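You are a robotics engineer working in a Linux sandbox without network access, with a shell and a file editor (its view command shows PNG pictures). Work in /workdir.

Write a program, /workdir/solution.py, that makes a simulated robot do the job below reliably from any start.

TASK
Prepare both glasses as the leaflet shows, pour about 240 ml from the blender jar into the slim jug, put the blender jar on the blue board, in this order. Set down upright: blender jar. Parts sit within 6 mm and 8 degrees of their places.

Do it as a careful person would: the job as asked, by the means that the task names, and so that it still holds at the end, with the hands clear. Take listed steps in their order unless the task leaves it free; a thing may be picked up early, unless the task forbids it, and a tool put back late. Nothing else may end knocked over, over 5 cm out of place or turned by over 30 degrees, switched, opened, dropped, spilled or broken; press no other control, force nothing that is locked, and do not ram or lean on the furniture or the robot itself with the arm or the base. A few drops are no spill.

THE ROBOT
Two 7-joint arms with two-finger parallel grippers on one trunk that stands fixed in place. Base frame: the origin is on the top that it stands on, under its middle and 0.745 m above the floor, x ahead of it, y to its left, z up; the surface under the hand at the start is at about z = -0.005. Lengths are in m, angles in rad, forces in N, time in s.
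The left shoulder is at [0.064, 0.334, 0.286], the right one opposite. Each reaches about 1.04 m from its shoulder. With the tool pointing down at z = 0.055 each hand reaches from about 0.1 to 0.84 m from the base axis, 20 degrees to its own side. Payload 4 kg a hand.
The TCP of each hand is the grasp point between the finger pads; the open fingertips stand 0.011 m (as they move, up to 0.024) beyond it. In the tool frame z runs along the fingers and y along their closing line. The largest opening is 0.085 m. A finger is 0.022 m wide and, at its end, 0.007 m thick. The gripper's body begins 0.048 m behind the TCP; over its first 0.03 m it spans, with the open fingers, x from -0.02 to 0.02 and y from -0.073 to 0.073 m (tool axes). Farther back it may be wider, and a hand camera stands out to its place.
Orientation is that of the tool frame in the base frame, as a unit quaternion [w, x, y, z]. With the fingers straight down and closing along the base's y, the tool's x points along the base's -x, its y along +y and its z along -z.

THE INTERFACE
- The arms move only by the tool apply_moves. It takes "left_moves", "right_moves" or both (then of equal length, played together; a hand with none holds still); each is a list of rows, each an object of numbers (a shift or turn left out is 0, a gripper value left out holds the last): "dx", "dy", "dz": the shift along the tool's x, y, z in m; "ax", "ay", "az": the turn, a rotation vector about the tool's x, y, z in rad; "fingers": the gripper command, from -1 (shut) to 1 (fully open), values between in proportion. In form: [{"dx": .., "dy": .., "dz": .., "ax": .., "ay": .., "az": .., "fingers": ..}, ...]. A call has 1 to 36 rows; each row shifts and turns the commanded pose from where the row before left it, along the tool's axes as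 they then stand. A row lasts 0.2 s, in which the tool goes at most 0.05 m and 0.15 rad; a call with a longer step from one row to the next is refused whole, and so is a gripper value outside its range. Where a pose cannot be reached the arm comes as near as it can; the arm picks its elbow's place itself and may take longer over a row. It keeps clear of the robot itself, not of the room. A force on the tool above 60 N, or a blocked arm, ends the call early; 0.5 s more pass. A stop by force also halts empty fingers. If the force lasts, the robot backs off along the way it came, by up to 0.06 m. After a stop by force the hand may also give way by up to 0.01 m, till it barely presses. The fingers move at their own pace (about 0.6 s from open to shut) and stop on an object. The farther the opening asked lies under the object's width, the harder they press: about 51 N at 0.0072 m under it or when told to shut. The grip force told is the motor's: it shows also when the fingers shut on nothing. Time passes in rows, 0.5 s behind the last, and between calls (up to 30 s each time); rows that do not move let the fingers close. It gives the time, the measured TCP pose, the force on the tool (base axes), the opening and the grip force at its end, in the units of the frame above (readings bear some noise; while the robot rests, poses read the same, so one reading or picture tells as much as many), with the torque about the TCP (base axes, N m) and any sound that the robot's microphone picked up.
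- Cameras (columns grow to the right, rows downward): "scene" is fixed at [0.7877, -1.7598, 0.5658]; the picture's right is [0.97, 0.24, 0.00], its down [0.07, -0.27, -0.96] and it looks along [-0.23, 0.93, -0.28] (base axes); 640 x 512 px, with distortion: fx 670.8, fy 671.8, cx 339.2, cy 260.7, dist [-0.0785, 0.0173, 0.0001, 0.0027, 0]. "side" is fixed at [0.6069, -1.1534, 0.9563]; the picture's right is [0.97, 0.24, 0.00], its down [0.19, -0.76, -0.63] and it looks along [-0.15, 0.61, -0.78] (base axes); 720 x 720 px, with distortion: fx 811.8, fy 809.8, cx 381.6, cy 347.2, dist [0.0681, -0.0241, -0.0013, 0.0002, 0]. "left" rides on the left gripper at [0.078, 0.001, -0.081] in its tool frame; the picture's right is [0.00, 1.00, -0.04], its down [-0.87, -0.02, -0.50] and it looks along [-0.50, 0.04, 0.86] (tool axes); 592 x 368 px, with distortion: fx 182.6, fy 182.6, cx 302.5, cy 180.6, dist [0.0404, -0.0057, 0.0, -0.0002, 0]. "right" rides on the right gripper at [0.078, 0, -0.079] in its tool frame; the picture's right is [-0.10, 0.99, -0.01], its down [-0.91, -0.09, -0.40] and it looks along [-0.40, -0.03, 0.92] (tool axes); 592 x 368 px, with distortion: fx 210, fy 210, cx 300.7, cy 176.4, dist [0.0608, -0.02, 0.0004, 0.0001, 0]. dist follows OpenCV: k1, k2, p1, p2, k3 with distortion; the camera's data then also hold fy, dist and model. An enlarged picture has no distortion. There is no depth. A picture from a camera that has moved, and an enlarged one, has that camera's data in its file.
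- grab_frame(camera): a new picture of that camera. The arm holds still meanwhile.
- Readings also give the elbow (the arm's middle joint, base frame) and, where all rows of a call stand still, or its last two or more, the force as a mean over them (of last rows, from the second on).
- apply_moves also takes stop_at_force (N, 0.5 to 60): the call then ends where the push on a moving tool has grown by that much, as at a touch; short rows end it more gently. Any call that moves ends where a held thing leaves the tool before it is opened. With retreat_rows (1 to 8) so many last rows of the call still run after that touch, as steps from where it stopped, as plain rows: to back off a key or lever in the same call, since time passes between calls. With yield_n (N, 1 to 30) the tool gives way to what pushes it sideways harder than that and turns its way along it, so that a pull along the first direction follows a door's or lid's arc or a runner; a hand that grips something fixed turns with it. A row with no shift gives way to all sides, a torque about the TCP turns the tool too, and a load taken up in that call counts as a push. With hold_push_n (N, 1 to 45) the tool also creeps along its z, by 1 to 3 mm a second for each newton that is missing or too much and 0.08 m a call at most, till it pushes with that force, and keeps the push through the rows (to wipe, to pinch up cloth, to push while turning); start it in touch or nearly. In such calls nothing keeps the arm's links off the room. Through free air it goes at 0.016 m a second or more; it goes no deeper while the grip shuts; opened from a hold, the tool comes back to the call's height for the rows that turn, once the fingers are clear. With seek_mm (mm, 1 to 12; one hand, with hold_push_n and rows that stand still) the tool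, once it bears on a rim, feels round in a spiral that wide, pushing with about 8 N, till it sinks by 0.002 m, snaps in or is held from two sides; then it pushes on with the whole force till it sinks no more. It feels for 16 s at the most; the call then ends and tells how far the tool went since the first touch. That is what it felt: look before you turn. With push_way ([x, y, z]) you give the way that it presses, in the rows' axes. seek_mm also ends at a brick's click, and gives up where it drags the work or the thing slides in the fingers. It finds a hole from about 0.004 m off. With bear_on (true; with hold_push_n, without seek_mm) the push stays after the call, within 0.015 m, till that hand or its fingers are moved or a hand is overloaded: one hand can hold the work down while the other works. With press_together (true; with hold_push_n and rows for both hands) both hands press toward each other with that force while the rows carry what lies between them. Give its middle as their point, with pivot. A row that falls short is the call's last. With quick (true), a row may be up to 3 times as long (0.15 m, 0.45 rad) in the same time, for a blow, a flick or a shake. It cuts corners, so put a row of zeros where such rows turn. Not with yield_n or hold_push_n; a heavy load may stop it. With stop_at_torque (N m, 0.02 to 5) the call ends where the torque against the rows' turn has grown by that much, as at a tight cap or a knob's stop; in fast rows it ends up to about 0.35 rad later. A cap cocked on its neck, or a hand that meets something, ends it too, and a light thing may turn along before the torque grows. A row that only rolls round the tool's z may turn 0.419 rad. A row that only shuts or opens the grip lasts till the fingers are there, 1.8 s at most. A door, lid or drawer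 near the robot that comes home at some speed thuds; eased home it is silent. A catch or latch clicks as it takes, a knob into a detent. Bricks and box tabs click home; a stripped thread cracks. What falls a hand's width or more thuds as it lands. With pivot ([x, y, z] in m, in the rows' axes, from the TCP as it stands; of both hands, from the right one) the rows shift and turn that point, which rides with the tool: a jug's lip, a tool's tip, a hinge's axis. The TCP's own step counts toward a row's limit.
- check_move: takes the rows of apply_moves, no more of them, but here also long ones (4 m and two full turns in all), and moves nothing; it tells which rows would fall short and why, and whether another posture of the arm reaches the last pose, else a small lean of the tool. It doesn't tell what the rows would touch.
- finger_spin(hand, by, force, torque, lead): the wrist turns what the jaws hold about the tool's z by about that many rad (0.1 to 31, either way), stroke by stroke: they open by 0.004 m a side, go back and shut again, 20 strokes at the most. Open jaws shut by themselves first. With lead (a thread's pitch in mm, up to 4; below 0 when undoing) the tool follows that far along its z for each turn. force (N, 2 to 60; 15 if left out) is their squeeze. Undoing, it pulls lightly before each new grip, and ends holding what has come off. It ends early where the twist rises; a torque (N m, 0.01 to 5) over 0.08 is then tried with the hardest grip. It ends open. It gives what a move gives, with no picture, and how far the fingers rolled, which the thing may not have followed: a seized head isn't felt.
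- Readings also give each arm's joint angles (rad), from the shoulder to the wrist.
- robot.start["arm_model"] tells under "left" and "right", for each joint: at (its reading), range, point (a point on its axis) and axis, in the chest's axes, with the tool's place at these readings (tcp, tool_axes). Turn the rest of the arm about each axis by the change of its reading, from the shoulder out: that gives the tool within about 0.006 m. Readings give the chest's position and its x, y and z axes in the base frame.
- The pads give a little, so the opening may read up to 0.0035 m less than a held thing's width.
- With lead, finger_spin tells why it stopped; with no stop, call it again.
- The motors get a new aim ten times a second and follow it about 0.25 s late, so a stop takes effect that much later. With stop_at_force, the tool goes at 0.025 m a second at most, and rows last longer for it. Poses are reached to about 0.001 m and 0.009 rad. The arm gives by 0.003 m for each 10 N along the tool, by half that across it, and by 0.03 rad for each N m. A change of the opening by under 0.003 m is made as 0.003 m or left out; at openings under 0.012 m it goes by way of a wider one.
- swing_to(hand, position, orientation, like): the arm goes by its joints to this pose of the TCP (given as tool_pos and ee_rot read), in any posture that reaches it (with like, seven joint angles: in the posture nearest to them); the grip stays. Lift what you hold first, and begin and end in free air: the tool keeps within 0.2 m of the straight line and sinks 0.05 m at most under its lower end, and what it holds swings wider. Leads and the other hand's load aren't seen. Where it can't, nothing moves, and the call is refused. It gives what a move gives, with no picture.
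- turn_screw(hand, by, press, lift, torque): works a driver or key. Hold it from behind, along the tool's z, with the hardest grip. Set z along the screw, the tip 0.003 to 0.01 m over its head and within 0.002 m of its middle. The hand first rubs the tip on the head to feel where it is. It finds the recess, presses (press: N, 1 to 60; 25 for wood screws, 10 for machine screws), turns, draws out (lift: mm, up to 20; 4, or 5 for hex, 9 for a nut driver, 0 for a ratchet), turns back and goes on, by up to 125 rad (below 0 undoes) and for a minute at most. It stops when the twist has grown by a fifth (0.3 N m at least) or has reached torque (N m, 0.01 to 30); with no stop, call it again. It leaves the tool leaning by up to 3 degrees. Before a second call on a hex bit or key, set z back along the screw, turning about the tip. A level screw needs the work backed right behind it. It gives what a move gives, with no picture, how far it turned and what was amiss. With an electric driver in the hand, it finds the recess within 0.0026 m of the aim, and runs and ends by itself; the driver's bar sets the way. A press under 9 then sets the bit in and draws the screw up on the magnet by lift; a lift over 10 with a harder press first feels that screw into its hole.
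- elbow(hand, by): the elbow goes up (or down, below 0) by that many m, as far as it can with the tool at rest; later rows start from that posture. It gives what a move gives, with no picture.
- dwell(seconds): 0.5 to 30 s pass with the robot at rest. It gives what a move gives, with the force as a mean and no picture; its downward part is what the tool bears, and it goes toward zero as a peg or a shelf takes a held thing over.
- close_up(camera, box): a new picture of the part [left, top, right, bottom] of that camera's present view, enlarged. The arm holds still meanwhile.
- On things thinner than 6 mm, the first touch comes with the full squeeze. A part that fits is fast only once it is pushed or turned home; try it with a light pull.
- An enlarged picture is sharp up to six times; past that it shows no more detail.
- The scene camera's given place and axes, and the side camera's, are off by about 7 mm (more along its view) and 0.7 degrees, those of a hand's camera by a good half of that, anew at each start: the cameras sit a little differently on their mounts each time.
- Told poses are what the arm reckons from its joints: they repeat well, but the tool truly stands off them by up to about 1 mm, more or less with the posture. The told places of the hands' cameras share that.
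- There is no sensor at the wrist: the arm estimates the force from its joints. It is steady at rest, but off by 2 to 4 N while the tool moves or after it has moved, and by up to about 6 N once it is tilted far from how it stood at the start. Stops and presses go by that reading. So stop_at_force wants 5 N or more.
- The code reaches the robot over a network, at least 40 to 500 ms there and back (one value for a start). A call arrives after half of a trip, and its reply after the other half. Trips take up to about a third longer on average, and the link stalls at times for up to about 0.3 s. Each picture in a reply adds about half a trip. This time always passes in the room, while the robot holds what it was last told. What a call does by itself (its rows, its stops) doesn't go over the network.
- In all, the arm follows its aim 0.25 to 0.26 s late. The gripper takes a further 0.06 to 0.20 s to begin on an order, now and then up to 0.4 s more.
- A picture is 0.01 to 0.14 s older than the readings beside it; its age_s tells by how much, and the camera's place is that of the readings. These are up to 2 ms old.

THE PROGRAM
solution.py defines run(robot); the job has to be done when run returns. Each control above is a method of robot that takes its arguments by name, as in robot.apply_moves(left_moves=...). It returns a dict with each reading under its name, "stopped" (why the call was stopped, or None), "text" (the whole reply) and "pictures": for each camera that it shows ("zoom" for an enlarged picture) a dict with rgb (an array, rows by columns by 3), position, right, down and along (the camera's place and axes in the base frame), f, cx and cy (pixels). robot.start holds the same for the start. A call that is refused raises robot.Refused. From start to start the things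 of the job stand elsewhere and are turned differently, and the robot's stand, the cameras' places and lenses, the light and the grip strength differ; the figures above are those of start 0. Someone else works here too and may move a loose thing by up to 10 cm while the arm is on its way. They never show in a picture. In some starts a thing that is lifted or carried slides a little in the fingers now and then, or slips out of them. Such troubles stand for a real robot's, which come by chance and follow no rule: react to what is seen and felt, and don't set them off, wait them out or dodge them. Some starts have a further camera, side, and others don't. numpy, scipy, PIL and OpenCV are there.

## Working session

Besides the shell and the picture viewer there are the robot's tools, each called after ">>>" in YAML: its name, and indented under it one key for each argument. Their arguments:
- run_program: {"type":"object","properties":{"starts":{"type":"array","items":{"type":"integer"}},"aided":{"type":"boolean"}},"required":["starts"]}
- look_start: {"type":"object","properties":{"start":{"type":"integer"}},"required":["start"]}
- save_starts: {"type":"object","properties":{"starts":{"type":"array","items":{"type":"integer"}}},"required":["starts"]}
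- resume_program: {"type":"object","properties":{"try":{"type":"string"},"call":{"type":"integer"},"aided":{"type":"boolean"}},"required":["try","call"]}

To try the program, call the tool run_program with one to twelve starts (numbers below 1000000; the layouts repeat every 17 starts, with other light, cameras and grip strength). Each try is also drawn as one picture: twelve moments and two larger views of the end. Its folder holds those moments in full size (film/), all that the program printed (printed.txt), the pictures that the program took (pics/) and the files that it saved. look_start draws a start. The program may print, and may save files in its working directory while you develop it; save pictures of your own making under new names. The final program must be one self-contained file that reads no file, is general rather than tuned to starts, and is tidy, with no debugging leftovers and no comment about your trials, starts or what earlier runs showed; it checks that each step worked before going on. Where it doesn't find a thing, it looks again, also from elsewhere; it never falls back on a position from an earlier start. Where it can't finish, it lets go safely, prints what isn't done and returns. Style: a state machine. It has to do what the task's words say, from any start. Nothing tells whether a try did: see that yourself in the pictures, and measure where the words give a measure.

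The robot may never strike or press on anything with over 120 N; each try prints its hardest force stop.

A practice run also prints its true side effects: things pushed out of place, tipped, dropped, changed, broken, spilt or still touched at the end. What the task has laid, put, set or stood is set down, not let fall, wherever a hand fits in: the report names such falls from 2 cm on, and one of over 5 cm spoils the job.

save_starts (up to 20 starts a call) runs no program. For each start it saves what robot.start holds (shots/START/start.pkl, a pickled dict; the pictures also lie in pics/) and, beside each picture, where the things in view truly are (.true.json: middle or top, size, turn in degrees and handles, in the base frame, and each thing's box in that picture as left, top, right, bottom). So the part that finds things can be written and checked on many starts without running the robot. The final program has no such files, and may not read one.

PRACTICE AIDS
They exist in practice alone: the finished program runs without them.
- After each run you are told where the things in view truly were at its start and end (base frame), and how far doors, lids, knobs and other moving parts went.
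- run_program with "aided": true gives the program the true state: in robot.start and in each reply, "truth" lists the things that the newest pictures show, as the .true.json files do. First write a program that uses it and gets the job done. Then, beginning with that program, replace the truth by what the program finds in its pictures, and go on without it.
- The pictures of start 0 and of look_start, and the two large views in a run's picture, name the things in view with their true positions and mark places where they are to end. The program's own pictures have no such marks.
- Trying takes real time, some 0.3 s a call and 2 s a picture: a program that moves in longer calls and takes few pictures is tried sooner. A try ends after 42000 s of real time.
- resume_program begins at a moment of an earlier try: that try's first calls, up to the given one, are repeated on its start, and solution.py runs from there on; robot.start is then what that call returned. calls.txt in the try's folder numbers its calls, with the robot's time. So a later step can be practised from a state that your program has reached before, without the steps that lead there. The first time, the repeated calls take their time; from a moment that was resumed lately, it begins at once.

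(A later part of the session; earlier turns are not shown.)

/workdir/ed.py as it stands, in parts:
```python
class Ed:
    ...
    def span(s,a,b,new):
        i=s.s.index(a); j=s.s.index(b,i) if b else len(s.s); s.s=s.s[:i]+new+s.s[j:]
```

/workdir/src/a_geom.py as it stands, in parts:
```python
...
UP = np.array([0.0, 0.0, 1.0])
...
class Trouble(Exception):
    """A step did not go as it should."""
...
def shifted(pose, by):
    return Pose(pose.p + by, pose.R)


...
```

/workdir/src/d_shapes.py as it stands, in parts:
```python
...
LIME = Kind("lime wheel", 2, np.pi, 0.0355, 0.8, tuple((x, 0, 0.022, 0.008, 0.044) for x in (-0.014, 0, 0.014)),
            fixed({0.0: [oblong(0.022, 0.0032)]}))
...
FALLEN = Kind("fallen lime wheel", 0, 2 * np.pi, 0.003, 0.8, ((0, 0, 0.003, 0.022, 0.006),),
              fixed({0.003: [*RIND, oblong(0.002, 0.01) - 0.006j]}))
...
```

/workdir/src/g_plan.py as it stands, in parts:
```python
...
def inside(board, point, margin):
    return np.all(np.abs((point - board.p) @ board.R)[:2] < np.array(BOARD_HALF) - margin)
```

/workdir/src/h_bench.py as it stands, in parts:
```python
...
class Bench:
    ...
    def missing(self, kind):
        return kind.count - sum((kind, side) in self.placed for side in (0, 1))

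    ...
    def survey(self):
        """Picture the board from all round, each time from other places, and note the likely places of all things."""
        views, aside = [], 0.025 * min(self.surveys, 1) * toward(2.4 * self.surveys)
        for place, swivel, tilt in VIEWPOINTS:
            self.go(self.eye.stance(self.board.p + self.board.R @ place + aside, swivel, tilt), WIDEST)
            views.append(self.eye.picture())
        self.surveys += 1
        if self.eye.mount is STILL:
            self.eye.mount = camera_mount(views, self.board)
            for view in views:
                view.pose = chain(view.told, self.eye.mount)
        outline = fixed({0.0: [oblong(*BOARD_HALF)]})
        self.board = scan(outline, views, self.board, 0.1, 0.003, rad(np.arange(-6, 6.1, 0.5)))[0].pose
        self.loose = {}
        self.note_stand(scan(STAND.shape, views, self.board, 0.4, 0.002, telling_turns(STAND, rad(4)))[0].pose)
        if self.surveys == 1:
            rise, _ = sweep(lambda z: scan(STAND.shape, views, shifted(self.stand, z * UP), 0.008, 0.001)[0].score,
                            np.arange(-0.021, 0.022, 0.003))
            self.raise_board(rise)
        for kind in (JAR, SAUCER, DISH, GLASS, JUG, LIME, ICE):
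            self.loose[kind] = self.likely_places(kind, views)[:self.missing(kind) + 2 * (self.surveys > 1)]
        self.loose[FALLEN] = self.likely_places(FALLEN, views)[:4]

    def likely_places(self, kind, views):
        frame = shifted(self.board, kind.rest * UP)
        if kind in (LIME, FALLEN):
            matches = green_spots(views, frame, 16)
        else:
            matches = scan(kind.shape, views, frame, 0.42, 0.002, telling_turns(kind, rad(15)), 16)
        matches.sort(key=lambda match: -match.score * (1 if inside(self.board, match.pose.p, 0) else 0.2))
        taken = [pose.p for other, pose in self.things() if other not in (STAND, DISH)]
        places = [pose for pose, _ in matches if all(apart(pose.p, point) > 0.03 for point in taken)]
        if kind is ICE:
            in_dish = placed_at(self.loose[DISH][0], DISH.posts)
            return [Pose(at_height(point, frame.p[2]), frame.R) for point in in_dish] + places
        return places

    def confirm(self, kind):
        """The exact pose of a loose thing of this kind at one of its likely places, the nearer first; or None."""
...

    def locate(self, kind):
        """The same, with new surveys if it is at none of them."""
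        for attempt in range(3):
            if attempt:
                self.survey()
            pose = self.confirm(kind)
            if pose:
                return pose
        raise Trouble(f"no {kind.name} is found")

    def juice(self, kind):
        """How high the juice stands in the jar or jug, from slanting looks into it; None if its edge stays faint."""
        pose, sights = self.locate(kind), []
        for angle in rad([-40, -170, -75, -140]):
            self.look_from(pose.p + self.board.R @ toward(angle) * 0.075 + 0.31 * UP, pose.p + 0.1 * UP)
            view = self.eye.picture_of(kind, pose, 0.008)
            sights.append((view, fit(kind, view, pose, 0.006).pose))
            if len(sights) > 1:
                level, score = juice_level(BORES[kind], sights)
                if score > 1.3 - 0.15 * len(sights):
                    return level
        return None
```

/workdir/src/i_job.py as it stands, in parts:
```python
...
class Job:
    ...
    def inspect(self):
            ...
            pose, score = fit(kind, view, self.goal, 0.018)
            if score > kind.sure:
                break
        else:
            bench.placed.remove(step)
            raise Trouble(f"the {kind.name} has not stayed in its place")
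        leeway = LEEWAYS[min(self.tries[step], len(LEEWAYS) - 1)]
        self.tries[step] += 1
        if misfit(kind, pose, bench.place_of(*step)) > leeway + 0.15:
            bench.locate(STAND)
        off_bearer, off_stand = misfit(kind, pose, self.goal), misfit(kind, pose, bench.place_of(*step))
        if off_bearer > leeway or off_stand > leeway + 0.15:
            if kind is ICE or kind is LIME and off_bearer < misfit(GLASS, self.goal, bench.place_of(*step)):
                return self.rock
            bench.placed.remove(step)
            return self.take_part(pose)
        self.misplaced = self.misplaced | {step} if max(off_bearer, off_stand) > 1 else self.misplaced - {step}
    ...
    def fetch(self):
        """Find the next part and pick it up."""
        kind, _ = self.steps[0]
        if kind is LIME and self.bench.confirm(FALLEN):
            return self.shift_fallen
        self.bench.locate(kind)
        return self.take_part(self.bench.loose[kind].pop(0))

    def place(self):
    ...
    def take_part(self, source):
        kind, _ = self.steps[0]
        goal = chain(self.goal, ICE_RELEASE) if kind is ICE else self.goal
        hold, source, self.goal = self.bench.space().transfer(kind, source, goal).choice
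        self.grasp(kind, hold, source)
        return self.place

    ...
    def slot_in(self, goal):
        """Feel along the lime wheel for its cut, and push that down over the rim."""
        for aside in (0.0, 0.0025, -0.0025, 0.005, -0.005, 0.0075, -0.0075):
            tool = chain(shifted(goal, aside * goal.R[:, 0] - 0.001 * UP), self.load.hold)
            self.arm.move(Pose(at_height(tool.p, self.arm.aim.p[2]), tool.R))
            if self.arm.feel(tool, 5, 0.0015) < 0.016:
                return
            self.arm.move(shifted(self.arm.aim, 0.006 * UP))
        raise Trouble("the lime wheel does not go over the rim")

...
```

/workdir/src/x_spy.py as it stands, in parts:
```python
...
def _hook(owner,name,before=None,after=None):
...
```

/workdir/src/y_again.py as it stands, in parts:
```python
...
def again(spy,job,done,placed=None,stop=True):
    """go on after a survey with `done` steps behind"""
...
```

```bash
cd /workdir && cat src/d_shapes.py src/e_find.py src/g_plan.py
```

```text
# ---------------------------------------------------------------- the things

ROUND = np.exp(1j * np.linspace(0, 2 * np.pi, 73))
BOARD_HALF, BOARD_TOP, BOARD_THICKNESS = (0.35, 0.185), 0.007, 0.012
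SEATS, SEAT_TOP, SAUCER_FLOOR, GLASS_HEIGHT = (-0.062, 0.062), 0.012, 0.004, 0.079
JAR_RADIUS, JAR_HEIGHT, JUG_RADIUS, JUG_HEIGHT = 0.045, 0.113, 0.034, 0.136
ICE_RIDGES = [np.array(ridge) / 1000 for ridge in (
    (-3.6 + 14.2j, -2.1 + 10.6j, 1.9 + 8.7j, 6.6 + 8.7j), (2.8 + 1.9j, 7.5 + 0.9j, 11.9 - 1.7j, 14.7 - 4.9j),
    (1.9 - 1.3j, 0.6 - 6j, -0.4 - 9.8j, -0.6 - 13.2j), (-10.8 + 7.9j, -4.7 + 7.4j, -1.3 + 5.3j, 2.3j),
    (5.8 - 7j, 6.6 - 9.8j, 9.4 - 11.5j))]
ICE_SKIN = np.array([way / np.linalg.norm(way, 7) * (0.0179, 0.0165, 0.0148)
                     for way in product(np.linspace(-1, 1, 9), repeat=3) if max(map(abs, way)) == 1])


def oblong(x, y):
    return np.array([x + 1j * y, -x + 1j * y, -x - 1j * y, x - 1j * y, x + 1j * y])


def bar(inner, outer, half):
    """A handle's top bar from above: two sides and a round end."""
    return np.r_[inner - 1j * half, outer - half - 1j * half * ROUND[:37:4], inner + 1j * half]


def fixed(outlines):
    return lambda eye: outlines


def ice_cube(eye):
    """A rounded cube's outline as the eye sees it, and the ridges on its top that tell which way round it lies."""
    shadow = (ICE_SKIN + (ICE_SKIN - eye) * ICE_SKIN[:, 2:] / (eye[2] - ICE_SKIN[:, 2:]))[:, :2]
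    hull = cv2.convexHull(np.float32(shadow * 1000))[:, 0] @ [0.001, 0.001j]
    return {0.0: [np.r_[hull, hull[0]]], 0.014: ICE_RIDGES}


# count: how many there are; period: the turn after which it looks the same (0: round); rest: the height of its
# origin where it waits; sure: the score that proves it; posts: upright cylinders (x, y, top, radius, height) round it.
Kind = namedtuple("Kind", "name count period rest sure posts shape")
STAND = Kind("stand", 1, np.pi, 0.0, 0.65, tuple((x, 0, SEAT_TOP, 0.07, SEAT_TOP) for x in SEATS),
             fixed({0.0115: [oblong(0.122, 0.062)] + [0.041 * ROUND + x for x in SEATS]}))
SAUCER = Kind("saucer", 2, 0, 0.0, 0.6, ((0, 0, 0.018, 0.05, 0.018),),
              fixed({0.016: [0.05 * ROUND, 0.0463 * ROUND], 0.004: [0.0393 * ROUND]}))
GLASS = Kind("glass", 2, 0, 0.0, 0.75, ((0, 0, GLASS_HEIGHT, 0.037, GLASS_HEIGHT),),
             fixed({0.078: [0.0358 * ROUND, 0.0346 * ROUND], 0.003: [0.035 * ROUND]}))
DISH = Kind("ice dish", 1, np.pi, 0.0, 0.9, tuple((x, 0, 0.012, 0.042, 0.012) for x in (-0.029, 0.029)),
            fixed({0.011: [0.0695 * ROUND.real + 0.0425j * ROUND.imag]}))
ICE = Kind("ice cube", 2, 2 * np.pi, 0.019, 0.58, ((0, 0, 0.015, 0.02, 0.03),), ice_cube)
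LIME = Kind("lime wheel", 2, np.pi, 0.0355, 0.8, tuple((x, 0, 0.022, 0.008, 0.044) for x in (-0.014, 0, 0.014)),
            fixed({0.0: [oblong(0.022, 0.0032)]}))
RIND = [0.022 * ROUND, 0.0208 * ROUND]
# A lime wheel that has fallen on its face, with its cut toward -y.
FALLEN = Kind("fallen lime wheel", 0, 2 * np.pi, 0.003, 0.8, ((0, 0, 0.003, 0.022, 0.006),),
              fixed({0.003: [*RIND, oblong(0.002, 0.01) - 0.006j]}))
JAR_HANDLE, JUG_HANDLE = {0.104: [bar(0.046, 0.08, 0.0063)]}, {0.118: [bar(0.036, 0.071, 0.006)]}
JUG_MOUTH = {0.135: [0.0335 * ROUND], 0.123: [0.031 * ROUND], 0.108: [0.0315 * ROUND]}
JAR = Kind("blender jar", 1, 2 * np.pi, 0.0, 0.75,
           ((0, 0, JAR_HEIGHT, JAR_RADIUS, 0.05), (0, 0, 0.063, 0.039, 0.063), (0.066, 0, 0.11, 0.015, 0.075)),
           fixed({JAR_HEIGHT: [JAR_RADIUS * ROUND], **JAR_HANDLE}))
JUG = Kind("slim jug", 1, 2 * np.pi, 0.0, 0.55, ((0, 0, JUG_HEIGHT, 0.036, JUG_HEIGHT), (0.058, 0, 0.125, 0.015, 0.09)),
           fixed({**JUG_MOUTH, **JUG_HANDLE}))
HANDLES = {JAR: fixed(JAR_HANDLE), JUG: fixed(JUG_HANDLE)}


def on_stand(kind, side):
    """Where the leaflet puts this part, in the stand's frame (y away from the reader)."""
    foot = np.array([SEATS[side], 0, SEAT_TOP + SAUCER_FLOOR])
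    if kind is LIME:
        angle = rad((150, 30)[side])
        return Pose(foot + 0.035 * toward(angle) + (GLASS_HEIGHT - 0.0045) * UP, yawed(angle))
    return Pose(foot + {SAUCER: -SAUCER_FLOOR, GLASS: 0.0, ICE: 0.019}[kind] * UP, np.eye(3))


def skin(kind):
    """Points (x, y, z, 0) round the tops and feet of the thing's posts."""
    return np.array([(x + radius * spot.real, y + radius * spot.imag, z, 0)
                     for x, y, top, radius, height in kind.posts for z in (top, top - height) for spot in ROUND[:-1:4]])


def look_alike_turns(kind):
    return np.arange(0, 2 * np.pi - 0.01, kind.period or rad(15))


def telling_turns(kind, step):
    return np.arange(0, max(kind.period - 0.01, 0.01), step)


# ---------------------------------------------------------------- finding them

def surest(matches):
    return max(matches, key=lambda match: match.score)


def blue_board(views):
    """Roughly where the board lies: the oblong that covers the most blue. Its y points away from the first view."""
    frame, step = Pose(np.array([0.4, 0.0, BOARD_TOP]), np.eye(3)), 0.008
    plane = grid(frame, 1.4, step)
    blue = np.zeros(plane.shape[:2], np.float32)
    for view in views:
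        rgb, clear = view.sample(plane)
        tint = np.log((rgb[..., 2] + 15) / (rgb[..., 0] + 15))
        blue = np.maximum(blue, clear * np.clip((tint - np.median(tint[clear > 0.5]) - 0.2) / 0.2, 0, 1))
    fits = []
    for angle in rad(np.arange(0, 180, 2)):
        local = grid(STILL, 0.42, step) @ yawed(angle)
        cover = cv2.filter2D(blue, -1, np.float32((np.abs(local[..., :2]) < BOARD_HALF).all(2)))
        fits.append(Match(Pose(plane.reshape(-1, 3)[cover.argmax()], yawed(angle)), cover.max() * step ** 2))
    board, area = surest(fits)
    if area < np.prod(BOARD_HALF):
        raise Trouble("the blue board is not in sight")
    return board if board.R[:, 1] @ (board.p - views[0].pose.p) > 0 else Pose(board.p, board.R @ yawed(np.pi))


def sweep(score, values):
    """The middle of the peak that the score has over these values, and the peak's height."""
    scores = np.array([score(value) for value in values])
    near = np.abs(np.arange(len(values)) - scores.argmax()) < 4
    return np.average(values, weights=near * np.maximum(scores - 0.8 * scores.max(), 1e-12)), scores.max()


def green_spots(views, frame, count):
    """Where in the frame's xy plane the views agree that there is something lime green."""
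    plane = grid(frame, 0.45, 0.002)
    samples = (view.greens().sample(plane) for view in views)
    green = cv2.GaussianBlur(sum(rgb[..., 0] * clear for rgb, clear in samples), (0, 0), 5)
    found = []
    for _ in range(count):
        found.append(Match(Pose(plane.reshape(-1, 3)[green.argmax()], frame.R), green.max()))
        green[apart(plane, found[-1].pose.p) < 0.04] = 0
    return found


def fit(kind, view, guess, reach):
    """The best match for the thing near the guess, however it is turned, in a close picture."""
    views = [view.greens() if kind is LIME else view]
    rough = scan(kind.shape, views, guess, reach, 0.001, telling_turns(kind, rad(5)))[0].pose
    if kind in HANDLES:
        rough = scan(HANDLES[kind], views, rough, 0, 0.001, telling_turns(kind, rad(1.25)))[0].pose
    turns = rad(np.arange(-6, 7)) if kind.period else [0.0]
    return surest(scan(kind.shape, views, spun(rough, quarter * np.pi / 2), 0.003, 0.0005, turns)[0]
                  for quarter in range(4 if kind is ICE else 1))


def lying_plane(views, guess):
    """The place, height and slope of a fallen lime wheel near the guess; it may lean on something."""
    for count, rise, slope, reach, step in ((5, 0.003, 0.3, 0.03, 0.0015), (1, 0.002, 0.15, 0.003, 0.001),
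                                            (1, 0.001, 0.06, 0.002, 0.0005)):
        planes = [Pose(guess.p + k * rise * UP, turn([x, y, 0]) @ guess.R)
                  for k in range(-count, count + 1) for x, y in product((-slope, 0, slope), repeat=2)]
        guess = surest(scan(fixed({0.003: RIND}), views, plane, reach, step)[0] for plane in planes).pose
    return guess


class Eye:
    """The camera on the right hand."""

    def __init__(self, robot, arm):
        self.robot, self.arm = robot, arm
        self.lens = View(robot.start["pictures"]["right"])
        self.place = chain(inverse(arm.pose), self.lens.told)
        self.mount = STILL

    def stance(self, point, swivel, tilt):
        """The tool pose that has the camera at this point."""
        R = yawed(self.arm.home_heading(point) + rad(swivel)) @ FINGERS_DOWN @ pitched(rad(tilt))
        return Pose(point - R @ self.place.p, R)

    def picture(self, points=None, mask_fingers=True):
        """A new picture: all that the camera sees, or enlarged round these points."""
        if points is None:
            picture = self.robot.grab_frame(camera="right")["pictures"]["right"]
        else:
            self.lens.pose = chain(self.arm.pose, self.place)
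            pixels, size = self.lens.project(points), np.array(self.lens.rgb.shape[1::-1])
            first = np.clip(pixels.min(0), 0, size - 40)
            box = [int(v) for v in (*first, *np.clip(pixels.max(0), first + 40, size))]
            picture = self.robot.close_up(camera="right", box=box)["pictures"]["zoom"]
        balls = hand_balls(self.arm.width) + (0, 0, 0, 0.004)
        return View(picture, self.mount, placed_at(inverse(self.place), balls[(balls[:, 2] > -0.085) & mask_fingers]))

    def picture_of(self, kind, pose, margin=0.02):
        points = placed_at(pose, skin(kind))[:, :3]
        return self.picture(np.vstack([points + margin * way for way in toward(rad(np.arange(0, 360, 45)))]))


# ---------------------------------------------------------------- grips and ways

def pinch(spot, width, lean, roll=0, swivel=0):
    """The tool's pose on a thing with the fingertips at this spot; the angles are in degrees."""
    R = yawed(rad(swivel)) @ pitched(rad(lean)) @ yawed(rad(roll)) @ FINGERS_DOWN
    return backed(Pose(np.array(spot, float), R), fingertip(width))


# On the jar's handle, with the fingertips' corners against the jar's wall, which keeps it from sagging.
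POURING_HOLD = pinch((0.0485, 0, 0.0715), 0.013, 30)
TURNING_HOLDS = [backed(pinch((0.071, 0, 0.099), 0.013, lean, roll), -0.02)
                 for roll, leans in ((0, range(0, 61, 10)), (180, range(-30, 31, 10))) for lean in leans]
ROCKING_HOLD = pinch((0, 0, 0.051), 0.072, -20)
# With one finger under the end of a fallen lime wheel that juts over the board's edge, and once that is pinched.
OVERHANG = 0.012
SCOOPING_HOLD, SCOOPED_HOLD = pinch((0, 0.0053, 0.001), 0.025, 50, 90, 90), pinch((0, 0, 0.013), 0.006, 0)
ICE_RELEASE = Pose(np.array([0.003, -0.0005, 0.035]), pitched(rad(4)))

# The openings to come with, to ask for, to expect and to leave with; lead: the length of the straight way in and out.
Grip = namedtuple("Grip", "open ask width release lead holds")
GRIPS = {
    SAUCER: Grip(0.014, 0.0, 0.004, 0.013, 0.035, [pinch((0.0412, 0, 0.0075), 0.004, 37, roll) for roll in (-90, 90)]),
    GLASS: Grip(WIDEST, 0.064, 0.072, WIDEST, 0.04, [pinch((0, 0, 0.045), 0.072, lean) for lean in (-15, 0, 15)]),
    ICE: Grip(0.044, 0.026, 0.033, 0.038, 0.06, [pinch((-0.0015, 0, -0.005), 0.033, -4, roll) for roll in (0, 180)]),
    LIME: Grip(0.025, 0.003, 0.006, 0.02, 0.042,
               [backed(pinch((0, 0, 0), 0.006, lean), 0.0085) for lean in range(-30, 31, 5)]),
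    # Only along its cut does a lime wheel bear a squeeze on its edges.
    FALLEN: Grip(0.054, 0.039, 0.044, 0.05, 0.042,
                 [pinch((-0.0075 * np.sign(lean), 0, 0.011 * np.sin(rad(abs(lean))) - 0.0025), 0.044, lean, roll)
                  for lean in (-20, 0, 20) for roll in (0, 180)]),
    JAR: Grip(0.028, 0.0, 0.013, 0.026, 0.04, TURNING_HOLDS)}
Plan = namedtuple("Plan", "strain choice")


def shortlist(plans, count):
    return sorted(plans, key=lambda plan: plan.strain)[:count]


def easiest(plans):
    return shortlist(plans, 1)[0]


class Space:
    """Rates poses and ways by how near they come to things and to the joints' ends. A strain of 1 is too near."""

    def __init__(self, arm, board, things):
        self.arm, self.board = arm, board
        self.posts = np.vstack([np.zeros((0, 5))] + [placed_at(pose, kind.posts) for kind, pose in things])

    def crowding(self, balls, spare=None):
        """The strain from the posts, except those round the point `spare`, and from the leaflet behind the board."""
        posts = self.posts if spare is None else self.posts[apart(self.posts[:, :3], spare) > self.posts[:, 3]]
        out = np.stack([apart(balls[:, None, :3], posts[:, :3]) - posts[:, 3], balls[:, None, 2] - posts[:, 2]])
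        _, y, z, radius = placed_at(inverse(self.board), balls).T
        leaflet = np.maximum(BOARD_HALF[1] + 0.005 + 0.4 * z - y, z - 0.27)
        gaps = np.column_stack([np.linalg.norm(np.maximum(out, 0), axis=0) + np.minimum(out.max(0), 0), leaflet])
        return np.exp(-(gaps - radius[:, None]).min(0) / 0.006).sum()

    def strain(self, poses, balls, spare=None):
        reach = np.exp(-self.arm.ease(poses) / 0.15)
        return reach + self.crowding(np.vstack([placed_at(pose, balls) for pose in poses]), spare)

    def grasp(self, kind, pose, hold):
        grip, tool = GRIPS[kind], chain(pose, hold)
        return self.strain([tool, backed(tool, grip.lead), shifted(tool, 0.03 * UP)], hand_balls(grip.open), pose.p)

    def route(self, kind, hold, start, goal, lifted=True):
        """The tool poses that carry the thing level and low from above start to above goal, or else slide it there."""
        grip = GRIPS[kind]
        balls = np.vstack([hand_balls(grip.width), placed_at(inverse(hold), skin(kind))])
        line, spin = goal.p - start.p, bearing((goal.R @ start.R.T)[:, 0])
        arcs = product(np.arange(0, 0.13, 0.025), (0.2, 1.0), (0.0, -0.1, 0.1)) if lifted else [(0.0, 0.0, 0.0)]
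        plans = []
        for angle, (rise, slope, bow) in product((spin, spin - np.copysign(2 * np.pi, spin)), arcs):
            t = np.linspace(0, 1, int(max(abs(angle) / 0.25, (np.linalg.norm(line) + 2 * abs(bow)) / 0.025, 10)) + 2)
            points = start.p + np.outer(t, line) + np.outer(np.sin(np.pi * t), bow * toward(bearing(line) + np.pi / 2))
            points[:, 2] = np.minimum(start.p[2] + slope * t, goal.p[2] + slope * (1 - t))
            points[:, 2] = np.minimum(points[:, 2], max(start.p[2], goal.p[2]) + rise) + lifted * grip.lead
            poses = [chain(Pose(point, yawed(part * angle) @ start.R), hold) for part, point in zip(t, points)]
            plans.append(Plan(self.strain(poses, balls) + rise + 1.5 * abs(bow) + 0.02 * abs(angle), poses))
        return easiest(plans)

    def transfer(self, kind, source, goal):
        """The hold, and the look-alike poses of source and goal, that make the part easiest to move."""
        plans = []
        for hold in GRIPS[kind].holds:
            ends = [shortlist((Plan(self.grasp(kind, spun(end, angle), hold), spun(end, angle))
                               for angle in look_alike_turns(kind)), 2) for end in (source, goal)]
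            lean = 1 + hold.R[2, 2]
            plans += [Plan(a.strain + b.strain + lean, (hold, a.choice, b.choice)) for a, b in product(*ends)]
        return easiest(Plan(strain + self.route(kind, *move).strain, move) for strain, move in shortlist(plans, 6))

    def holding_jar(self, jars, spare=None):
        """The strain of holding the jar in these poses."""
        return (self.crowding(np.vstack([placed_at(jar, skin(JAR)) for jar in jars]), spare)
                + self.strain([chain(jar, POURING_HOLD) for jar in jars], hand_balls(GRIPS[JAR].width)))

    def pour(self, jug):
        """The easiest way to pour into the jug."""
        def best(pours, tilts):
            return min(pours, key=lambda pour: (
                self.holding_jar([pouring(pour, tilt) for tilt in rad(tilts)], jug.p) + 3 * (pour.rise - pour.back)
                + 0.2 * abs(pour.skew) + 0.15 * (abs(pour.orbit) + abs(pour.twist))))

        flowing, coming = (20, 30, 45, 60, 78), (0, 4, 8, 12, 16, 20)
        rough = best((Pour(jug, *rad(angles)) for angles in product(range(0, 360, 8), (-30, 0, 30))), flowing)
        fine = best((Pour(jug, rough.side + rad(side), rough.skew + rad(skew))
                     for side, skew in product(range(-6, 7, 2), range(-10, 11, 5))), flowing)
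        ways = product(rad([-20, -10, 0, 10, 20]), rad(np.arange(-60, 61, 15)), (0.075, 0.045), (0.0, 0.025, 0.05))
        return best((Pour(jug, fine.side, fine.skew, *way) for way in ways if abs(fine.skew + way[1]) < 1.5), coming)

    def free_places(self, near):
        """Poses, turned every way, on the nearest free spots well inside the board."""
        spots = [spot for spot in grid(self.board, BOARD_HALF[0], 0.025).reshape(-1, 3)
                 if inside(self.board, spot, 0.06) and min(apart(self.posts[:, :3], spot) - self.posts[:, 3]) > 0.055]
        if not spots:
            raise Trouble("there is no free place on the board")
        return [Pose(spot, yawed(angle)) for spot in sorted(spots, key=lambda spot: apart(spot, near))[:25]
                for angle in rad(np.arange(0, 360, 20))]

    def edge_places(self):
        """Poses in which the closed end of a fallen lime wheel juts over the board's front edge."""
        return [chain(self.board, Pose(np.array([x, 0.022 - OVERHANG - BOARD_HALF[1], FALLEN.rest]), yawed(np.pi)))
                for x in np.arange(-0.3, 0.31, 0.02)]

    def best_place(self, kind, start, hold, places, next_hold=None, lifted=True):
        """The place where this hold can best leave the thing and the next can take it."""
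        def strain(pose):
            leaving = self.grasp(kind, pose, hold) + self.crowding(placed_at(pose, skin(kind)))
            return leaving + apart(pose.p, start.p) + (2 * self.grasp(kind, pose, next_hold) if next_hold else 0)

        return easiest(Plan(plan.strain + self.route(kind, hold, start, plan.choice, lifted).strain, plan.choice)
                       for plan in shortlist((Plan(strain(pose), pose) for pose in places), 12))

    def turning(self, kind, start, places, next_hold, lifted):
        """A hold, and a place to bring the thing to with it, so that the next hold can be reached."""
        holds = shortlist((Plan(self.grasp(kind, start, hold), hold) for hold in GRIPS[kind].holds), 3)
        ends = [self.best_place(kind, start, hold, places, next_hold, lifted) for _, hold in holds]
        return easiest(Plan(a.strain + b.strain, (a.choice, b.choice)) for a, b in zip(holds, ends)).choice


def inside(board, point, margin):
    return np.all(np.abs((point - board.p) @ board.R)[:2] < np.array(BOARD_HALF) - margin)
```

```bash
cd /workdir && cat ed.py && cat src/y_again.py src/y_lime.py src/x_spy.py && cat build.sh && cat ends.py && cat src/f_juice.py
```

```text
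class Ed:
    def __init__(s,p): s.p='/workdir/src/'+p; s.s=open(s.p).read()
    def __enter__(s): return s
    def __exit__(s,t,*a):
        if t is None: open(s.p,'w').write(s.s)
    def __call__(s,a,b,cnt=1):
        assert s.s.count(a)==cnt,(a,s.s.count(a)); s.s=s.s.replace(a,b)
    def span(s,a,b,new):
        i=s.s.index(a); j=s.s.index(b,i) if b else len(s.s); s.s=s.s[:i]+new+s.s[j:]

def prepare(spy):
    r=spy.r; spy.start=dict(r.dwell(seconds=0.5),arm_model={'right':dict(point=[[0.06, -0.33, -0.1283], [0.0575, -0.3348, 0.0], [0.0404, -0.3329, 0.2098], [0.0293, -0.3199, 0.4196], [0.2075, -0.4079, 0.4826], [0.2967, -0.4553, 0.5147], [0.2968, -0.4551, 0.3472]],tcp=np.array([0.2969, -0.455, 0.2052]))},pictures={c:r.grab_frame(camera=c)['pictures'][c] for c in ('scene','right')})
def again(spy,job,done,placed=None,stop=True):
    """go on after a survey with `done` steps behind"""
    P=set(job.steps[:placed or done]); del job.steps[:done]
    init=Bench.__init__
    def init2(b,*a): init(b,*a); b.placed=P
    Bench.__init__=init2
    def make_room(j): j.arm.move(shifted(j.arm.aim,max(0,0.22-j.arm.aim.p[2])*UP)); return j.survey
    def touch(j):
        j.bench.raise_board([t['foot_top_z'][1] for t in spy.T if 'board' in t['name']][0]-0.0005-j.bench.board.p[2]); j.bench.locate(STAND); j.height_known=True; return j.inspect
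    Job.make_room=make_room; Job.touch=touch
    if stop: Job.gauge=lambda j:j.report

def tweak(spy,job):
    again(spy,job,6); arm=job.arm; touch=Job.touch
    def touch2(j):
        r=touch(j); t=[t for t in spy.T if 'lime' in t['name'] and t['tilt']>45][0]
        j.bench.loose[FALLEN]=[Pose(at_height(t['centre'],j.bench.board.p[2]+0.003),yawed(rad(t['yaw'])))]; return r
    for nm in ('shift_fallen','scoop'): _hook(Job,nm,lambda j,nm=nm:(setattr(spy,'tag',nm),print(nm.upper(),spy.n)))
    def show(tag):
        spy.close_up(camera='right',box=[220,150,380,270])
        t=min([t for t in spy.T if 'lime' in t['name']],key=lambda t:np.linalg.norm(t['centre']-arm.pose.p))
        print(' ',tag,spy.n,((arm.pose.p-arm.aim.p)*1000).round(1),arm.width,arm.squeeze,arm.force,t['tilt'],t['yaw'],t['foot_top_z'],'in tool',((t['centre']-arm.pose.p)@arm.pose.R*1000).round(1))
    _hook(Arm,'follow',after=lambda r,a,*x,**k:spy.tag=='scoop' and a.pose.p[2]<0.1 and show('row'))
    _hook(Job,'slot_in',lambda *a:show('over'),lambda *a:show('in'))
MOST_TROUBLES=2

import pickle as _pickle, time as _time
np.set_printoptions(suppress=True,precision=4,linewidth=200)
class Spy:
    """dev wrapper: logs truth with each picture and reports unexplained moves"""
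    def __init__(s,robot):
        s.r=robot; s.start=robot.start; s.Refused=robot.Refused; s.log=[]; s.miss=[]; s.tag=''; s.T=[]; s.t=0; s.p=np.zeros(3); s.n=0; s.last=robot.start; s.job=None; s.note(robot.start)
    def note(s,r):
        if 'time' in r: s.t=r['time']; s.p=np.array(r.get('right_tool_pos',s.p)); s.last=r if 'right_tool_pos' in r else s.last
        new=[t for t in r.get('truth',[]) if 'size' in t]
        for name in set(t['name'] for t in new):
            A=[t for t in s.T if t['name']==name]; B=[t for t in new if t['name']==name]
            pairs=sorted((np.linalg.norm(np.subtract(a['centre'],b['centre'])),i,j) for i,a in enumerate(A) for j,b in enumerate(B))
            ua=set();ub=set()
            for d,i,j in pairs:
                if i in ua or j in ub or (d>0.01 and ('sweet' in name or len(A)<len(B))): continue
                ua.add(i);ub.add(j)
                if d>0.008 and np.linalg.norm(s.p-B[j]['centre'])>0.11: print('!!MOVED',s.n,s.t,name,A[i]['centre'],A[i]['yaw'],'->',B[j]['centre'],B[j]['yaw'],B[j]['tilt'],'hand',s.p)
                A[i].update(B[j])
            s.T+=[dict(b) for j,b in enumerate(B) if j not in ub]
    def __getattr__(s,name):
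        def call(**kw):
            r=getattr(s.r,name)(**kw); s.n+=1; s.note(r)
            if r['stopped'] and 'as much as was asked' not in r['stopped']: print('!!STOP',s.n,s.t,r['stopped'][:110])
            for l in r['text'].split('\n'):
                if 'sound' in l or 'heard' in l or 'thud' in l: print('!!SOUND',s.n,s.t,l)
            if r['pictures']: s.log.append(dict(tag=s.tag,n=s.n,kw=kw,truth=[dict(t) for t in s.T],pos=s.last['right_tool_pos'],rot=s.last['right_ee_rot'],width=s.last['right_gripper_width'],joints=s.last['right_joint angles'],mount=tuple(s.job.eye.mount),guess=getattr(s.job,'_guess',None),hold=s.job.load and tuple(s.job.load.hold)))
            return r
        return call
    def pose(s,kind,p):
        nm={'stand':'teak','glass':'juice glass','ice dish':'dish','fallen lime wheel':'lime'}.get(kind.name,kind.name)
        t=min([t for t in s.T if nm in t['name']],key=lambda t:np.linalg.norm(t['centre']-p),default=None)
        if t is None: return None
        a=rad(t['yaw']); c=np.array(t['centre'])-{'blender jar':0.0205,'slim jug':0.0195}.get(t['name'],0)*toward(a)
        return Pose(c-(0 if kind.rest else t['size'][2]/2)*UP,yawed(a)),t['tilt']
    def err(s,kind,pose):
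        q=s.pose(kind,pose.p)
        if q is None: return ''
        return 'true%s y%.0f t%s'%(((q[0].p-pose.p)@pose.R*1000).round(1),np.degrees(wrap(bearing((pose.R.T@q[0].R)[:,0]),kind.period or 1e-6)),q[1])
    def dump(s): np.save('miss.npy',s.miss); _pickle.dump(s.log,open('log.pkl','wb'))

def _hook(owner,name,before=None,after=None):
    get=(lambda:owner[name]) if isinstance(owner,dict) else (lambda:getattr(owner,name)); f=get()
    def g(*a,**k):
        if before: before(*a,**k)
        r=f(*a,**k)
        if after: after(r,*a,**k)
        return r
    g.__name__=name
    owner.__setitem__(name,g) if isinstance(owner,dict) else setattr(owner,name,g)
def _hn(h): return 'b%.0f s%.0f f%d'%(np.degrees(np.arccos(-h.R[2,2]))*np.sign(-h.R[0,2]),np.degrees(wrap(bearing(h.R[:,1])-np.pi/2,np.pi)),h.R[1,1]<0)
MOST_TROUBLES=4
def run(robot):
    spy=Spy(robot); globals().get('prepare',id)(spy); job=spy.job=Job(spy); P=lambda *a:print('  ',spy.n,*a)
    for nm in ('survey','touch','fetch','shift_fallen','scoop','place','rock','gauge','take_jar','turn_jar','lift_jar','aim_jar','pour','park','recover','give_up','withdraw'):
        if hasattr(Job,nm): _hook(Job,nm,lambda j,nm=nm:(setattr(spy,'tag',nm),print(nm.upper(),spy.n,'t%.0f'%spy.t,j.steps[0][0].name+str(j.steps[0][1]) if j.steps else '')))
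    _hook(Job,'inspect',lambda j:setattr(spy,'tag','inspect'))
    _hook(Eye,'picture_of',lambda e,kind,pose,*a,**k:setattr(job,'_guess',(kind.name,*pose)),lambda *a,**k:setattr(job,'_guess',None))
    _hook(globals(),'fit',after=lambda r,kind,view,guess,reach:P('fit',kind.name,'%.2f'%r.score,((r.pose.p-guess.p)@guess.R*1000).round(1)[:2],'%.0f'%np.degrees(wrap(bearing((guess.R.T@r.pose.R)[:,0]),kind.period or 1e-6)),spy.err(kind,r.pose)))
    _hook(globals(),'juice_level',after=lambda r,b,*a:P('level',np.array(r),'%.0f ml'%millilitres(b,r[0])))
    _hook(globals(),'jar_in_hand',after=lambda r,v,g,l:P('inhand %.2f sag %.1f'%(r.score,np.degrees(np.arcsin(r.pose.R[2,0]))),((r.pose.p-g.p)@g.R*1000).round(1),[(t['tilt'],((t['centre']-r.pose.p-r.pose.R@[0.0205,0,0.057])@g.R*1000).round(1)) for t in spy.T if 'blender' in t['name']]))
    _hook(globals(),'scan',after=lambda r,sh,v,g,*a:sh(UP) is JUG_MOUTH and P('mouth %.2f'%r[0].score,((r[0].pose.p-g.p)*1000).round(1)))
    _hook(globals(),'pour_tilts',after=lambda r,*a:P('tilts',np.round(a),np.degrees(r).round(1)))
    _hook(Space,'pour',after=lambda r,s,j:P('side %.0f'%np.degrees(wrap(r.side-bearing(s.board.R[:,0]))),np.degrees(r[2:5]).round(),r[5:],'strain %.2f'%s.holding_jar([pouring(r,t) for t in rad([0,4,8,12,16,20,30,45,60,78])],j.p)))
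    _hook(Bench,'raise_board',after=lambda r,b,by:P('z0 %.4f by %.4f'%(b.board.p[2],by),[t['foot_top_z'][1] for t in spy.T if 'board' in t['name']]))
    _hook(Bench,'survey',after=lambda r,b:P('survey',*['%s:%.0f'%(k.name,1000*apart(spy.pose(k,p.p)[0].p,p.p)) for k,p in b.things() if spy.pose(k,p.p)]))
    def held(tag):
        def f(r,j,*a,**k):
            if j.load: P(tag,_hn(j.load.hold),'w',j.arm.width,j.arm.squeeze,'F',j.arm.force,spy.err(j.load.kind,chain(j.arm.pose,inverse(j.load.hold))),'j3 %.1f'%spy.last['right_joint angles'][2])
        return f
    for nm in ('grasp','carry','lower','slot_in','pour'): _hook(Job,nm,after=held(nm))
    _hook(Arm,'feel',after=lambda r,a,*x,**k:r>0.0005 and P('short %.1f'%(r*1000)))
    _hook(Arm,'settle',lambda a:spy.miss.append([spy.n,*(a.pose.p-a.aim.p)*1000,*np.degrees(turn_vector(a.pose.R@a.aim.R.T))]))
    _hook(Space,'transfer',after=lambda r,*a:P('strain %.2f'%r.strain))
    if 'tweak' in globals(): tweak(spy,job)
    try: job.run()
    finally:
        if spy.T and job.bench and job.bench.stand:
            st=spy.pose(STAND,job.bench.stand.p)[0]
            for k in (SAUCER,GLASS,ICE,LIME): print('END',k.name,*[spy.err(k,chain(st,on_stand(k,i))) for i in (0,1)])
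        print('END',[(t['name'][-3:],t['tilt'],t['centre'][2]) for t in spy.T if t['name'] in ('blender jar','slim jug')])
        print('FIN',spy.n,spy.t,_time.process_time()); spy.dump(); print(' '*3000)
#!/bin/sh
# build.sh [dev files...]
cd /workdir; cat src/[a-w]_*.py "$@" > solution.py; python -m py_compile solution.py
"""judge pasted 'truly, at the end' lines from stdin"""
import sys,re,numpy as np
for l in sys.stdin:
    if 'middle' not in l: continue
    T=[(n.strip(),np.array(eval(p)),float(a)) for n,p,a in re.findall(r'([a-z ]+) middle (\[[^\]]*\]), turned (\S+) deg',l)]
    g=lambda n:[t for t in T if n in t[0]]
    _,s,a=g('teak')[0]; z=lambda p:complex(*(p-s)[:2])*np.exp(-1j*np.radians(a)); o=[]
    for n,r,per,h in (('saucer',0,0,13),('juice glass',0,0,47.5),('ice cube',0,360,27),('lime',0.035,180,82)):
        for _,p,y in sorted(g(n),key=lambda t:z(t[1]).real):
            k=z(p).real>0; ang=(150,30)[k] if r else 0
            d=z(p)-(-0.062,0.062)[k]-r*np.exp(1j*np.radians(ang))
            o.append('%s %.1f'%(n[-5:] if r==0 else n,np.hypot(abs(d)*1000,(p-s)[2]*1000-h))+('/%d'%abs((y-a-ang+per/2)%per-per/2) if per else ''))
    print(l[:8],*o,'jar %.3f jug %.3f'%(g('blender')[0][1][2]-s[2],g('slim')[0][1][2]-s[2]))


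# ---------------------------------------------------------------- the juice

WANTED_ML, CLOSE_ENOUGH_ML = 240, 20
Bore = namedtuple("Bore", "floor top radius flare")
BORES = {JAR: Bore(0.022, JAR_HEIGHT, 0.0416, 0.083), JUG: Bore(0.004, 0.112, 0.029, 0.0)}
# side: the jar's bearing from the jug; skew: how far its handle is turned from there. While it is still upright,
# these two are greater by orbit and twist, and it keeps `back` from the jug's middle and `rise` higher up.
Pour = namedtuple("Pour", "jug side skew orbit twist back rise", defaults=(0.0, 0.0, 0.075, 0.0))


def bore_radius(bore, z):
    return bore.radius - bore.flare * (bore.top - z)


def millilitres(bore, level, tilt=0.0):
    """What the vessel holds when the juice stands at this level on the wall toward which it is tilted."""
    z = np.linspace(bore.floor, bore.top, 400)
    radius = bore_radius(bore, z)
    chord = np.clip(((level - z) / max(np.tan(tilt), 1e-3) - bore_radius(bore, level)) / radius, -1, 1)
    return 1e6 * (bore.top - bore.floor) * np.mean(radius ** 2 * (np.arccos(-chord) + chord * np.sqrt(1 - chord ** 2)))


def brim_tilt(ml):
    """The tilt at which this much juice just reaches the jar's lip."""
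    tilts = rad(np.arange(88, 0, -1))
    return np.interp(ml, [millilitres(BORES[JAR], JAR_HEIGHT, tilt) for tilt in tilts], tilts)


def juice_level(bore, sights):
    """The height at which the juice's edge fits all (view, vessel's pose) pairs, and how well it fits."""
    def score(z):
        edge = fixed({0.0: [bore_radius(bore, z) * np.exp(1j * np.linspace(-1, 1, 25))]})
        planes = [(view, Pose(pose.p + z * UP, yawed(bearing(pose.p - view.pose.p)))) for view, pose in sights]
        return np.mean([scan(edge, [view], plane, 0, 0.0006)[0].score for view, plane in planes])

    return sweep(score, np.arange(bore.floor, bore.top - 0.008, 0.0008))


def jar_in_hand(view, guess, level):
    """Where the held jar is, which may have sagged from the upright guess.

    Its rim, the juice's level edge and the handle's corner tell. The search is over the rim's x, y, z and the sag.
    """
    mouth, bore = shifted(guess, JAR_HEIGHT * UP), BORES[JAR]
    eye, ring = (view.pose.p - mouth.p) @ mouth.R, ROUND[::2]
    corner = 0.072 + 0.006 * np.exp(1j * np.linspace(-0.7, 0.7, 5))
    tries = np.array([[-0.002, 0.0, -0.008, rad(6)]])
    for step, spans, counts in ((0.0008, (0.01, 0.003, 0.012, rad(10)), (31, 10, 25, 11)),
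                                (0.0006, (0.0008, 0.0003, 0.0008, rad(1.5)), (5, 3, 5, 5)),
                                (0.0005, (0.0004, 0.0002, 0.0004, rad(0.7)), (5, 3, 5, 5))):
        offsets = spans * np.array(list(product(*(np.linspace(-1, 1, count) for count in counts))))
        tries = (tries[:, None] + offsets).reshape(-1, 4)
        x, y, z, sag = tries.T[:, :, None]
        shore = level - bore_radius(bore, level) * np.tan(sag) * ring.real
        field, scores = edges([view], mouth, 0.09, step), 0
        sharp = (cv2.GaussianBlur(field, (0, 0), 0.8) - cv2.GaussianBlur(field, (0, 0), 2.0)) @ [1, 1j]
        for weight, spot, height in ((0.5, 0.0446 * ring, 0.0), (0.15, corner, -0.01),
                                     (0.35, bore_radius(bore, shore) * ring, shore - JAR_HEIGHT)):
            tipped = x + 1j * z + (spot.real + 1j * height) * np.exp(1j * sag)
            seen = (tipped.real + 1j * (spot.imag + y) - complex(*eye[:2])) * eye[2] / (eye[2] - tipped.imag)
            cell = (seen + complex(*eye[:2])) / step + len(field) // 2 * (1 + 1j)
            found, along = map_coordinates(sharp, [cell.imag, cell.real], order=1), np.gradient(cell, axis=1)
            scores = scores - weight * np.mean((found * np.conj(along) / along).real, 1)
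        tries = tries[np.argsort(-scores)[:60]]
    best = tries.mean(0)
    R = guess.R @ pitched(-best[3])
    return Match(Pose(mouth.p + mouth.R @ best[:3] - JAR_HEIGHT * R[:, 2], R), scores.max())


def jug_shows(view, jug, jar):
    """Whether the jug's mouth shows at its place, as far as that is in the picture and not behind the held jar."""
    eye, mouth = view.pose.p, jar.p + JAR_HEIGHT * jar.R[:, 2]
    rim = jug.p + JUG_HEIGHT * UP + JUG_RADIUS * toward(np.angle(ROUND))
    free = apart(eye + (rim - eye) * (mouth - eye)[2] / (rim - eye)[:, 2:], mouth) > JAR_RADIUS + 0.002
    share = np.mean(view.sample(rim[None])[1] * free)
    return scan(fixed(JUG_MOUTH), [view], jug, 0.004, 0.001)[0].score > 0.45 * (share - 0.1)


def pouring(pour, tilt):
    """The jar's pose at this tilt: its lip comes over the jug's middle, with its wall just clear of the jug's rim."""
    early, high = np.interp(tilt, rad([0, 16]), [1, 0]), np.interp(tilt, rad([8, 26]), [1, 0])
    back = np.interp(tilt, rad([0, 16, 20, 28, 45, 70]), [pour.back, 0.017, 0.01, 0.0, 0.003, 0.006])
    side, wall = pour.side + early * pour.orbit, tilt + BORES[JAR].flare
    above = max(0.012 if tilt > rad(20) else 0.062, (JUG_RADIUS - 0.003 + 0.007 / np.cos(wall) - back) / np.tan(wall))
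    R = yawed(side) @ pitched(-tilt)
    lip = pour.jug.p + (JUG_HEIGHT + above + high * pour.rise) * UP + back * toward(side)
    return Pose(lip - R @ (-JAR_RADIUS, 0, JAR_HEIGHT), R @ yawed(pour.skew + early * pour.twist))


def pour_tilts(have_ml, pour_ml):
    """One tilt for each row. A thin stream clings to the jar and a thick one is wider than the jug,
    so the stream starts briskly, keeps an even flow and is cut off briskly."""
    first, last = brim_tilt(have_ml), brim_tilt(have_ml - pour_ml) + rad(5.5)
    steady = [brim_tilt(ml) + rad(8.5) for ml in np.arange(have_ml, have_ml - pour_ml, -11)]
    return np.r_[first + rad([-6, 1.5]), [tilt for tilt in steady if tilt < last], last - rad([0, 0, 8, 16, 20])]
```

```bash
cd /workdir && cat > tmp/e1.py <<'EOF'
from ed import Ed
with Ed('h_bench.py') as e:
    e("""            self.loose[kind] = self.likely_places(kind, views)[:self.missing(kind) + 2 * (self.surveys > 1)]
        self.loose[FALLEN] = self.likely_places(FALLEN, views)[:4]

    def likely_places(self, kind, views):
        frame = shifted(self.board, kind.rest * UP)
        if kind in (LIME, FALLEN):
""", """            places = self.likely_places(kind, views, by_colour=kind is LIME)
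            self.loose[kind] = places[:self.missing(kind) + 2 * (self.surveys > 1)]
        self.loose[FALLEN] = self.likely_places(FALLEN, views, False)[:1] + self.likely_places(FALLEN, views, True)[:3]

    def likely_places(self, kind, views, by_colour):
        frame = shifted(self.board, kind.rest * UP)
        if by_colour:
""")
    e("inside(self.board, match.pose.p, 0) else", "inside(self.board, match.pose.p, -0.03) else")
    e.span("    def locate(self, kind):", "    def juice(self", '''    def locate(self, *kinds):
        """The same for the first of these kinds that is found, with new surveys if none is."""
        for attempt in range(3):
            if attempt:
                self.survey()
            for pose in filter(None, map(self.confirm, kinds)):
                return pose
        raise Trouble(f"no {kinds[0].name} is found")

''')
with Ed('i_job.py') as e:
    e("""        if kind is LIME and self.bench.confirm(FALLEN):
            return self.shift_fallen
        self.bench.locate(kind)
        return self.take_part(self.bench.loose[kind].pop(0))
""", """        self.bench.locate(*((LIME, FALLEN) if kind is LIME else (kind,)))
        return self.take_part(self.bench.loose[kind].pop(0)) if self.bench.loose[kind] else self.shift_fallen
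""")
    e("(0.0, 0.0025, -0.0025, 0.005, -0.005, 0.0075, -0.0075)", "0.0018 * np.array([0, 1, -1, 2, -2, 3, -3, 4, -4])")
    e("leeway + 0.15", "leeway + 0.1", 2)
EOF
PYTHONPATH=. python tmp/e1.py && cat > src/y_lime.py <<'EOF'

def tweak(spy,job):
    again(spy,job,DONE); arm=job.arm
    def show(tag):
        spy.close_up(camera='right',box=[220,150,380,270])
        t=min([t for t in spy.T if 'lime' in t['name']],key=lambda t:np.linalg.norm(t['centre']-arm.pose.p))
        print(' ',tag,spy.n,((arm.pose.p-arm.aim.p)*1000).round(1),arm.width,arm.squeeze,arm.force,t['tilt'],t['yaw'],t['foot_top_z'],'in tool',((t['centre']-arm.pose.p)@arm.pose.R*1000).round(1))
    _hook(Job,'slot_in',lambda *a:show('over'),lambda *a:show('in'))
MOST_TROUBLES=3
DONE=7
EOF
./build.sh src/x_spy.py src/y_again.py src/y_lime.py; sed -n 195,215p runs/041_start204/calls.txt | cut -c1-150; grep -n "lime" runs/041_start204/printed.txt | head -40 | cut -c1-160
```

```text
195 481.8 s grab_frame
196 485.4 s apply_moves
197 485.5 s grab_frame
198 490.7 s apply_moves
199 490.8 s grab_frame
200 493.7 s apply_moves
201 493.8 s grab_frame
202 498.2 s apply_moves
203 498.3 s grab_frame
204 508.6 s apply_moves
205 512.3 s swing_to
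206 513.5 s apply_moves
207 513.6 s close_up
208 516.9 s apply_moves
209 517.0 s close_up
210 521.1 s apply_moves
211 521.2 s close_up
212 523.4 s apply_moves
213 523.5 s close_up
214 526.4 s apply_moves
215 526.5 s close_up
3:   20 survey stand:0 blender jar:0 saucer:0 saucer:0 ice dish:2 glass:0 glass:1 slim jug:1 lime wheel:4 lime wheel:6 ice cube:6 ice cube:10
18:   55 survey stand:1 blender jar:0 saucer:1 saucer:1 ice dish:2 glass:1 glass:1 slim jug:1 lime wheel:5 lime wheel:7 ice cube:6 ice cube:10
88:FETCH 151 t373 lime wheel0
89:   153 fit fallen lime wheel 0.28 [-3.5 -1.4] -40 true[ 121.7 -415.8   33.3] y25 t0
90:   155 fit fallen lime wheel 0.34 [-18.5   1.1] -1 true[  44.  -397.6   33.3] y1 t0
91:   157 fit lime wheel 1.61 [ 5.7 -5.3] 90 true[-0.5  1.3  0.8] y-0 t0
93:   159 fit lime wheel 0.56 [ 5.3 -0.4] -1 true[4.8 1.  0.8] y1 t0
94:   161 fit lime wheel 1.65 [ 0.1 -0.7] 0 true[ 0.3 -0.6  0.8] y-0 t0
96:PLACE 164 t404 lime wheel0
100:   172 fit lime wheel 1.32 [-0.2 -0. ] -0 true[ 0.6  0.  -0.2] y0 t0
102:FETCH 174 t434 lime wheel1
103:   176 fit lime wheel 1.68 [1.3 3.9] -90 true[0.7 1.1 0.8] y-0 t0
105:   179 fit lime wheel 1.44 [1.5 1.5] 0 true[-0.8 -0.4  0.8] y-1 t0
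107:PLACE 181 t455 lime wheel1
108:!!MOVED 183 460.9 lime wheel [0.312, -0.341, 0.074] -136.0 -> [0.341, -0.321, 0.028] 178.0 96 hand [ 0.4329 -0.4671  0.2212]
111:RECOVER 183 t461 lime wheel1
112:!!MOVED 184 461.9 lime wheel [0.341, -0.321, 0.028] 178.0 -> [0.252, -0.296, 0.005] -21.0 81 hand [ 0.4327 -0.4671  0.2216]
113:   203 survey stand:1 blender jar:0 ice dish:2 slim jug:0 lime wheel:27 ice cube:2 ice cube:2 saucer:1 glass:0 saucer:2 lime wheel:2 glass:2
115:FETCH 207 t514 lime wheel1
116:   209 fit fallen lime wheel 0.27 [-0.1 -4.6] 16 true[ 28.6 243.6  87.3] y103 t0
117:   211 fit fallen lime wheel 0.53 [ 1.  -1.1] 87 true[ -8.  -72.3  -4.7] y118 t81
118:   213 fit lime wheel 0.31 [-6.5  1.5] 90 true[  8.2  18.6 -37.2] y-65 t81
119:   215 fit lime wheel 0.36 [20.3 -8.8] -31 true[-18.5   6.2  54.8] y0 t0
120:   217 fit lime wheel 0.00 [-20.6 -21.1] 8 true[89.4  7.8 54.8] y-38 t0
121:   233 survey stand:1 blender jar:0 ice dish:3 slim jug:1 lime wheel:27 ice cube:3 ice cube:1 saucer:0 glass:1 saucer:1 lime wheel:2 glass:1
122:   237 fit lime wheel 0.31 [-8.  -3.4] -90 true[  8.6  19.  -37.2] y-65 t81
123:   239 fit lime wheel 0.69 [ 20.9 -10.9] -30 true[-6.7 -4.8 54.8] y-1 t0
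124:   241 fit lime wheel 0.00 [-20.5 -21.1] 8 true[88.8 17.6 54.8] y-38 t0
125:   257 survey stand:1 blender jar:0 ice dish:2 slim jug:1 lime wheel:28 ice cube:3 ice cube:2 saucer:1 glass:1 saucer:2 lime wheel:2 glass:2
126:   261 fit lime wheel 0.31 [-6.3  3. ] 89 true[  9.4  18.9 -37.2] y-65 t81
127:   263 fit lime wheel 0.31 [20.7 -8.5] -30 true[-20.2   6.3  54.8] y-0 t0
128:   265 fit lime wheel 0.00 [-20.5 -21.1] 8 true[91.2  7.2 54.8] y-38 t0
129:fetch: no lime wheel is found
130:RECOVER 265 t644 lime wheel1
131:   283 survey stand:1 blender jar:0 ice dish:2 slim jug:1 lime wheel:28 ice cube:2 ice cube:2 saucer:1 glass:0 saucer:2 lime wheel:2 glass:1
133:FETCH 287 t700 lime wheel1
134:   289 fit fallen lime wheel 0.51 [-17.5  -4.2] 64 true[-15.8 -71.7  -4.7] y112 t81
135:   291 fit fallen lime wheel 0.27 [ 0.2 -4.4] 39 true[121.  212.9  87.3] y80 t0
136:   293 fit lime wheel 0.31 [-7.8 -1.4] 89 true[  8.4  19.2 -37.2] y-65 t81
137:   295 fit lime wheel 0.47 [ 19.7 -10.9] -29 true[-14.9  -5.   54.8] y-1 t0
```

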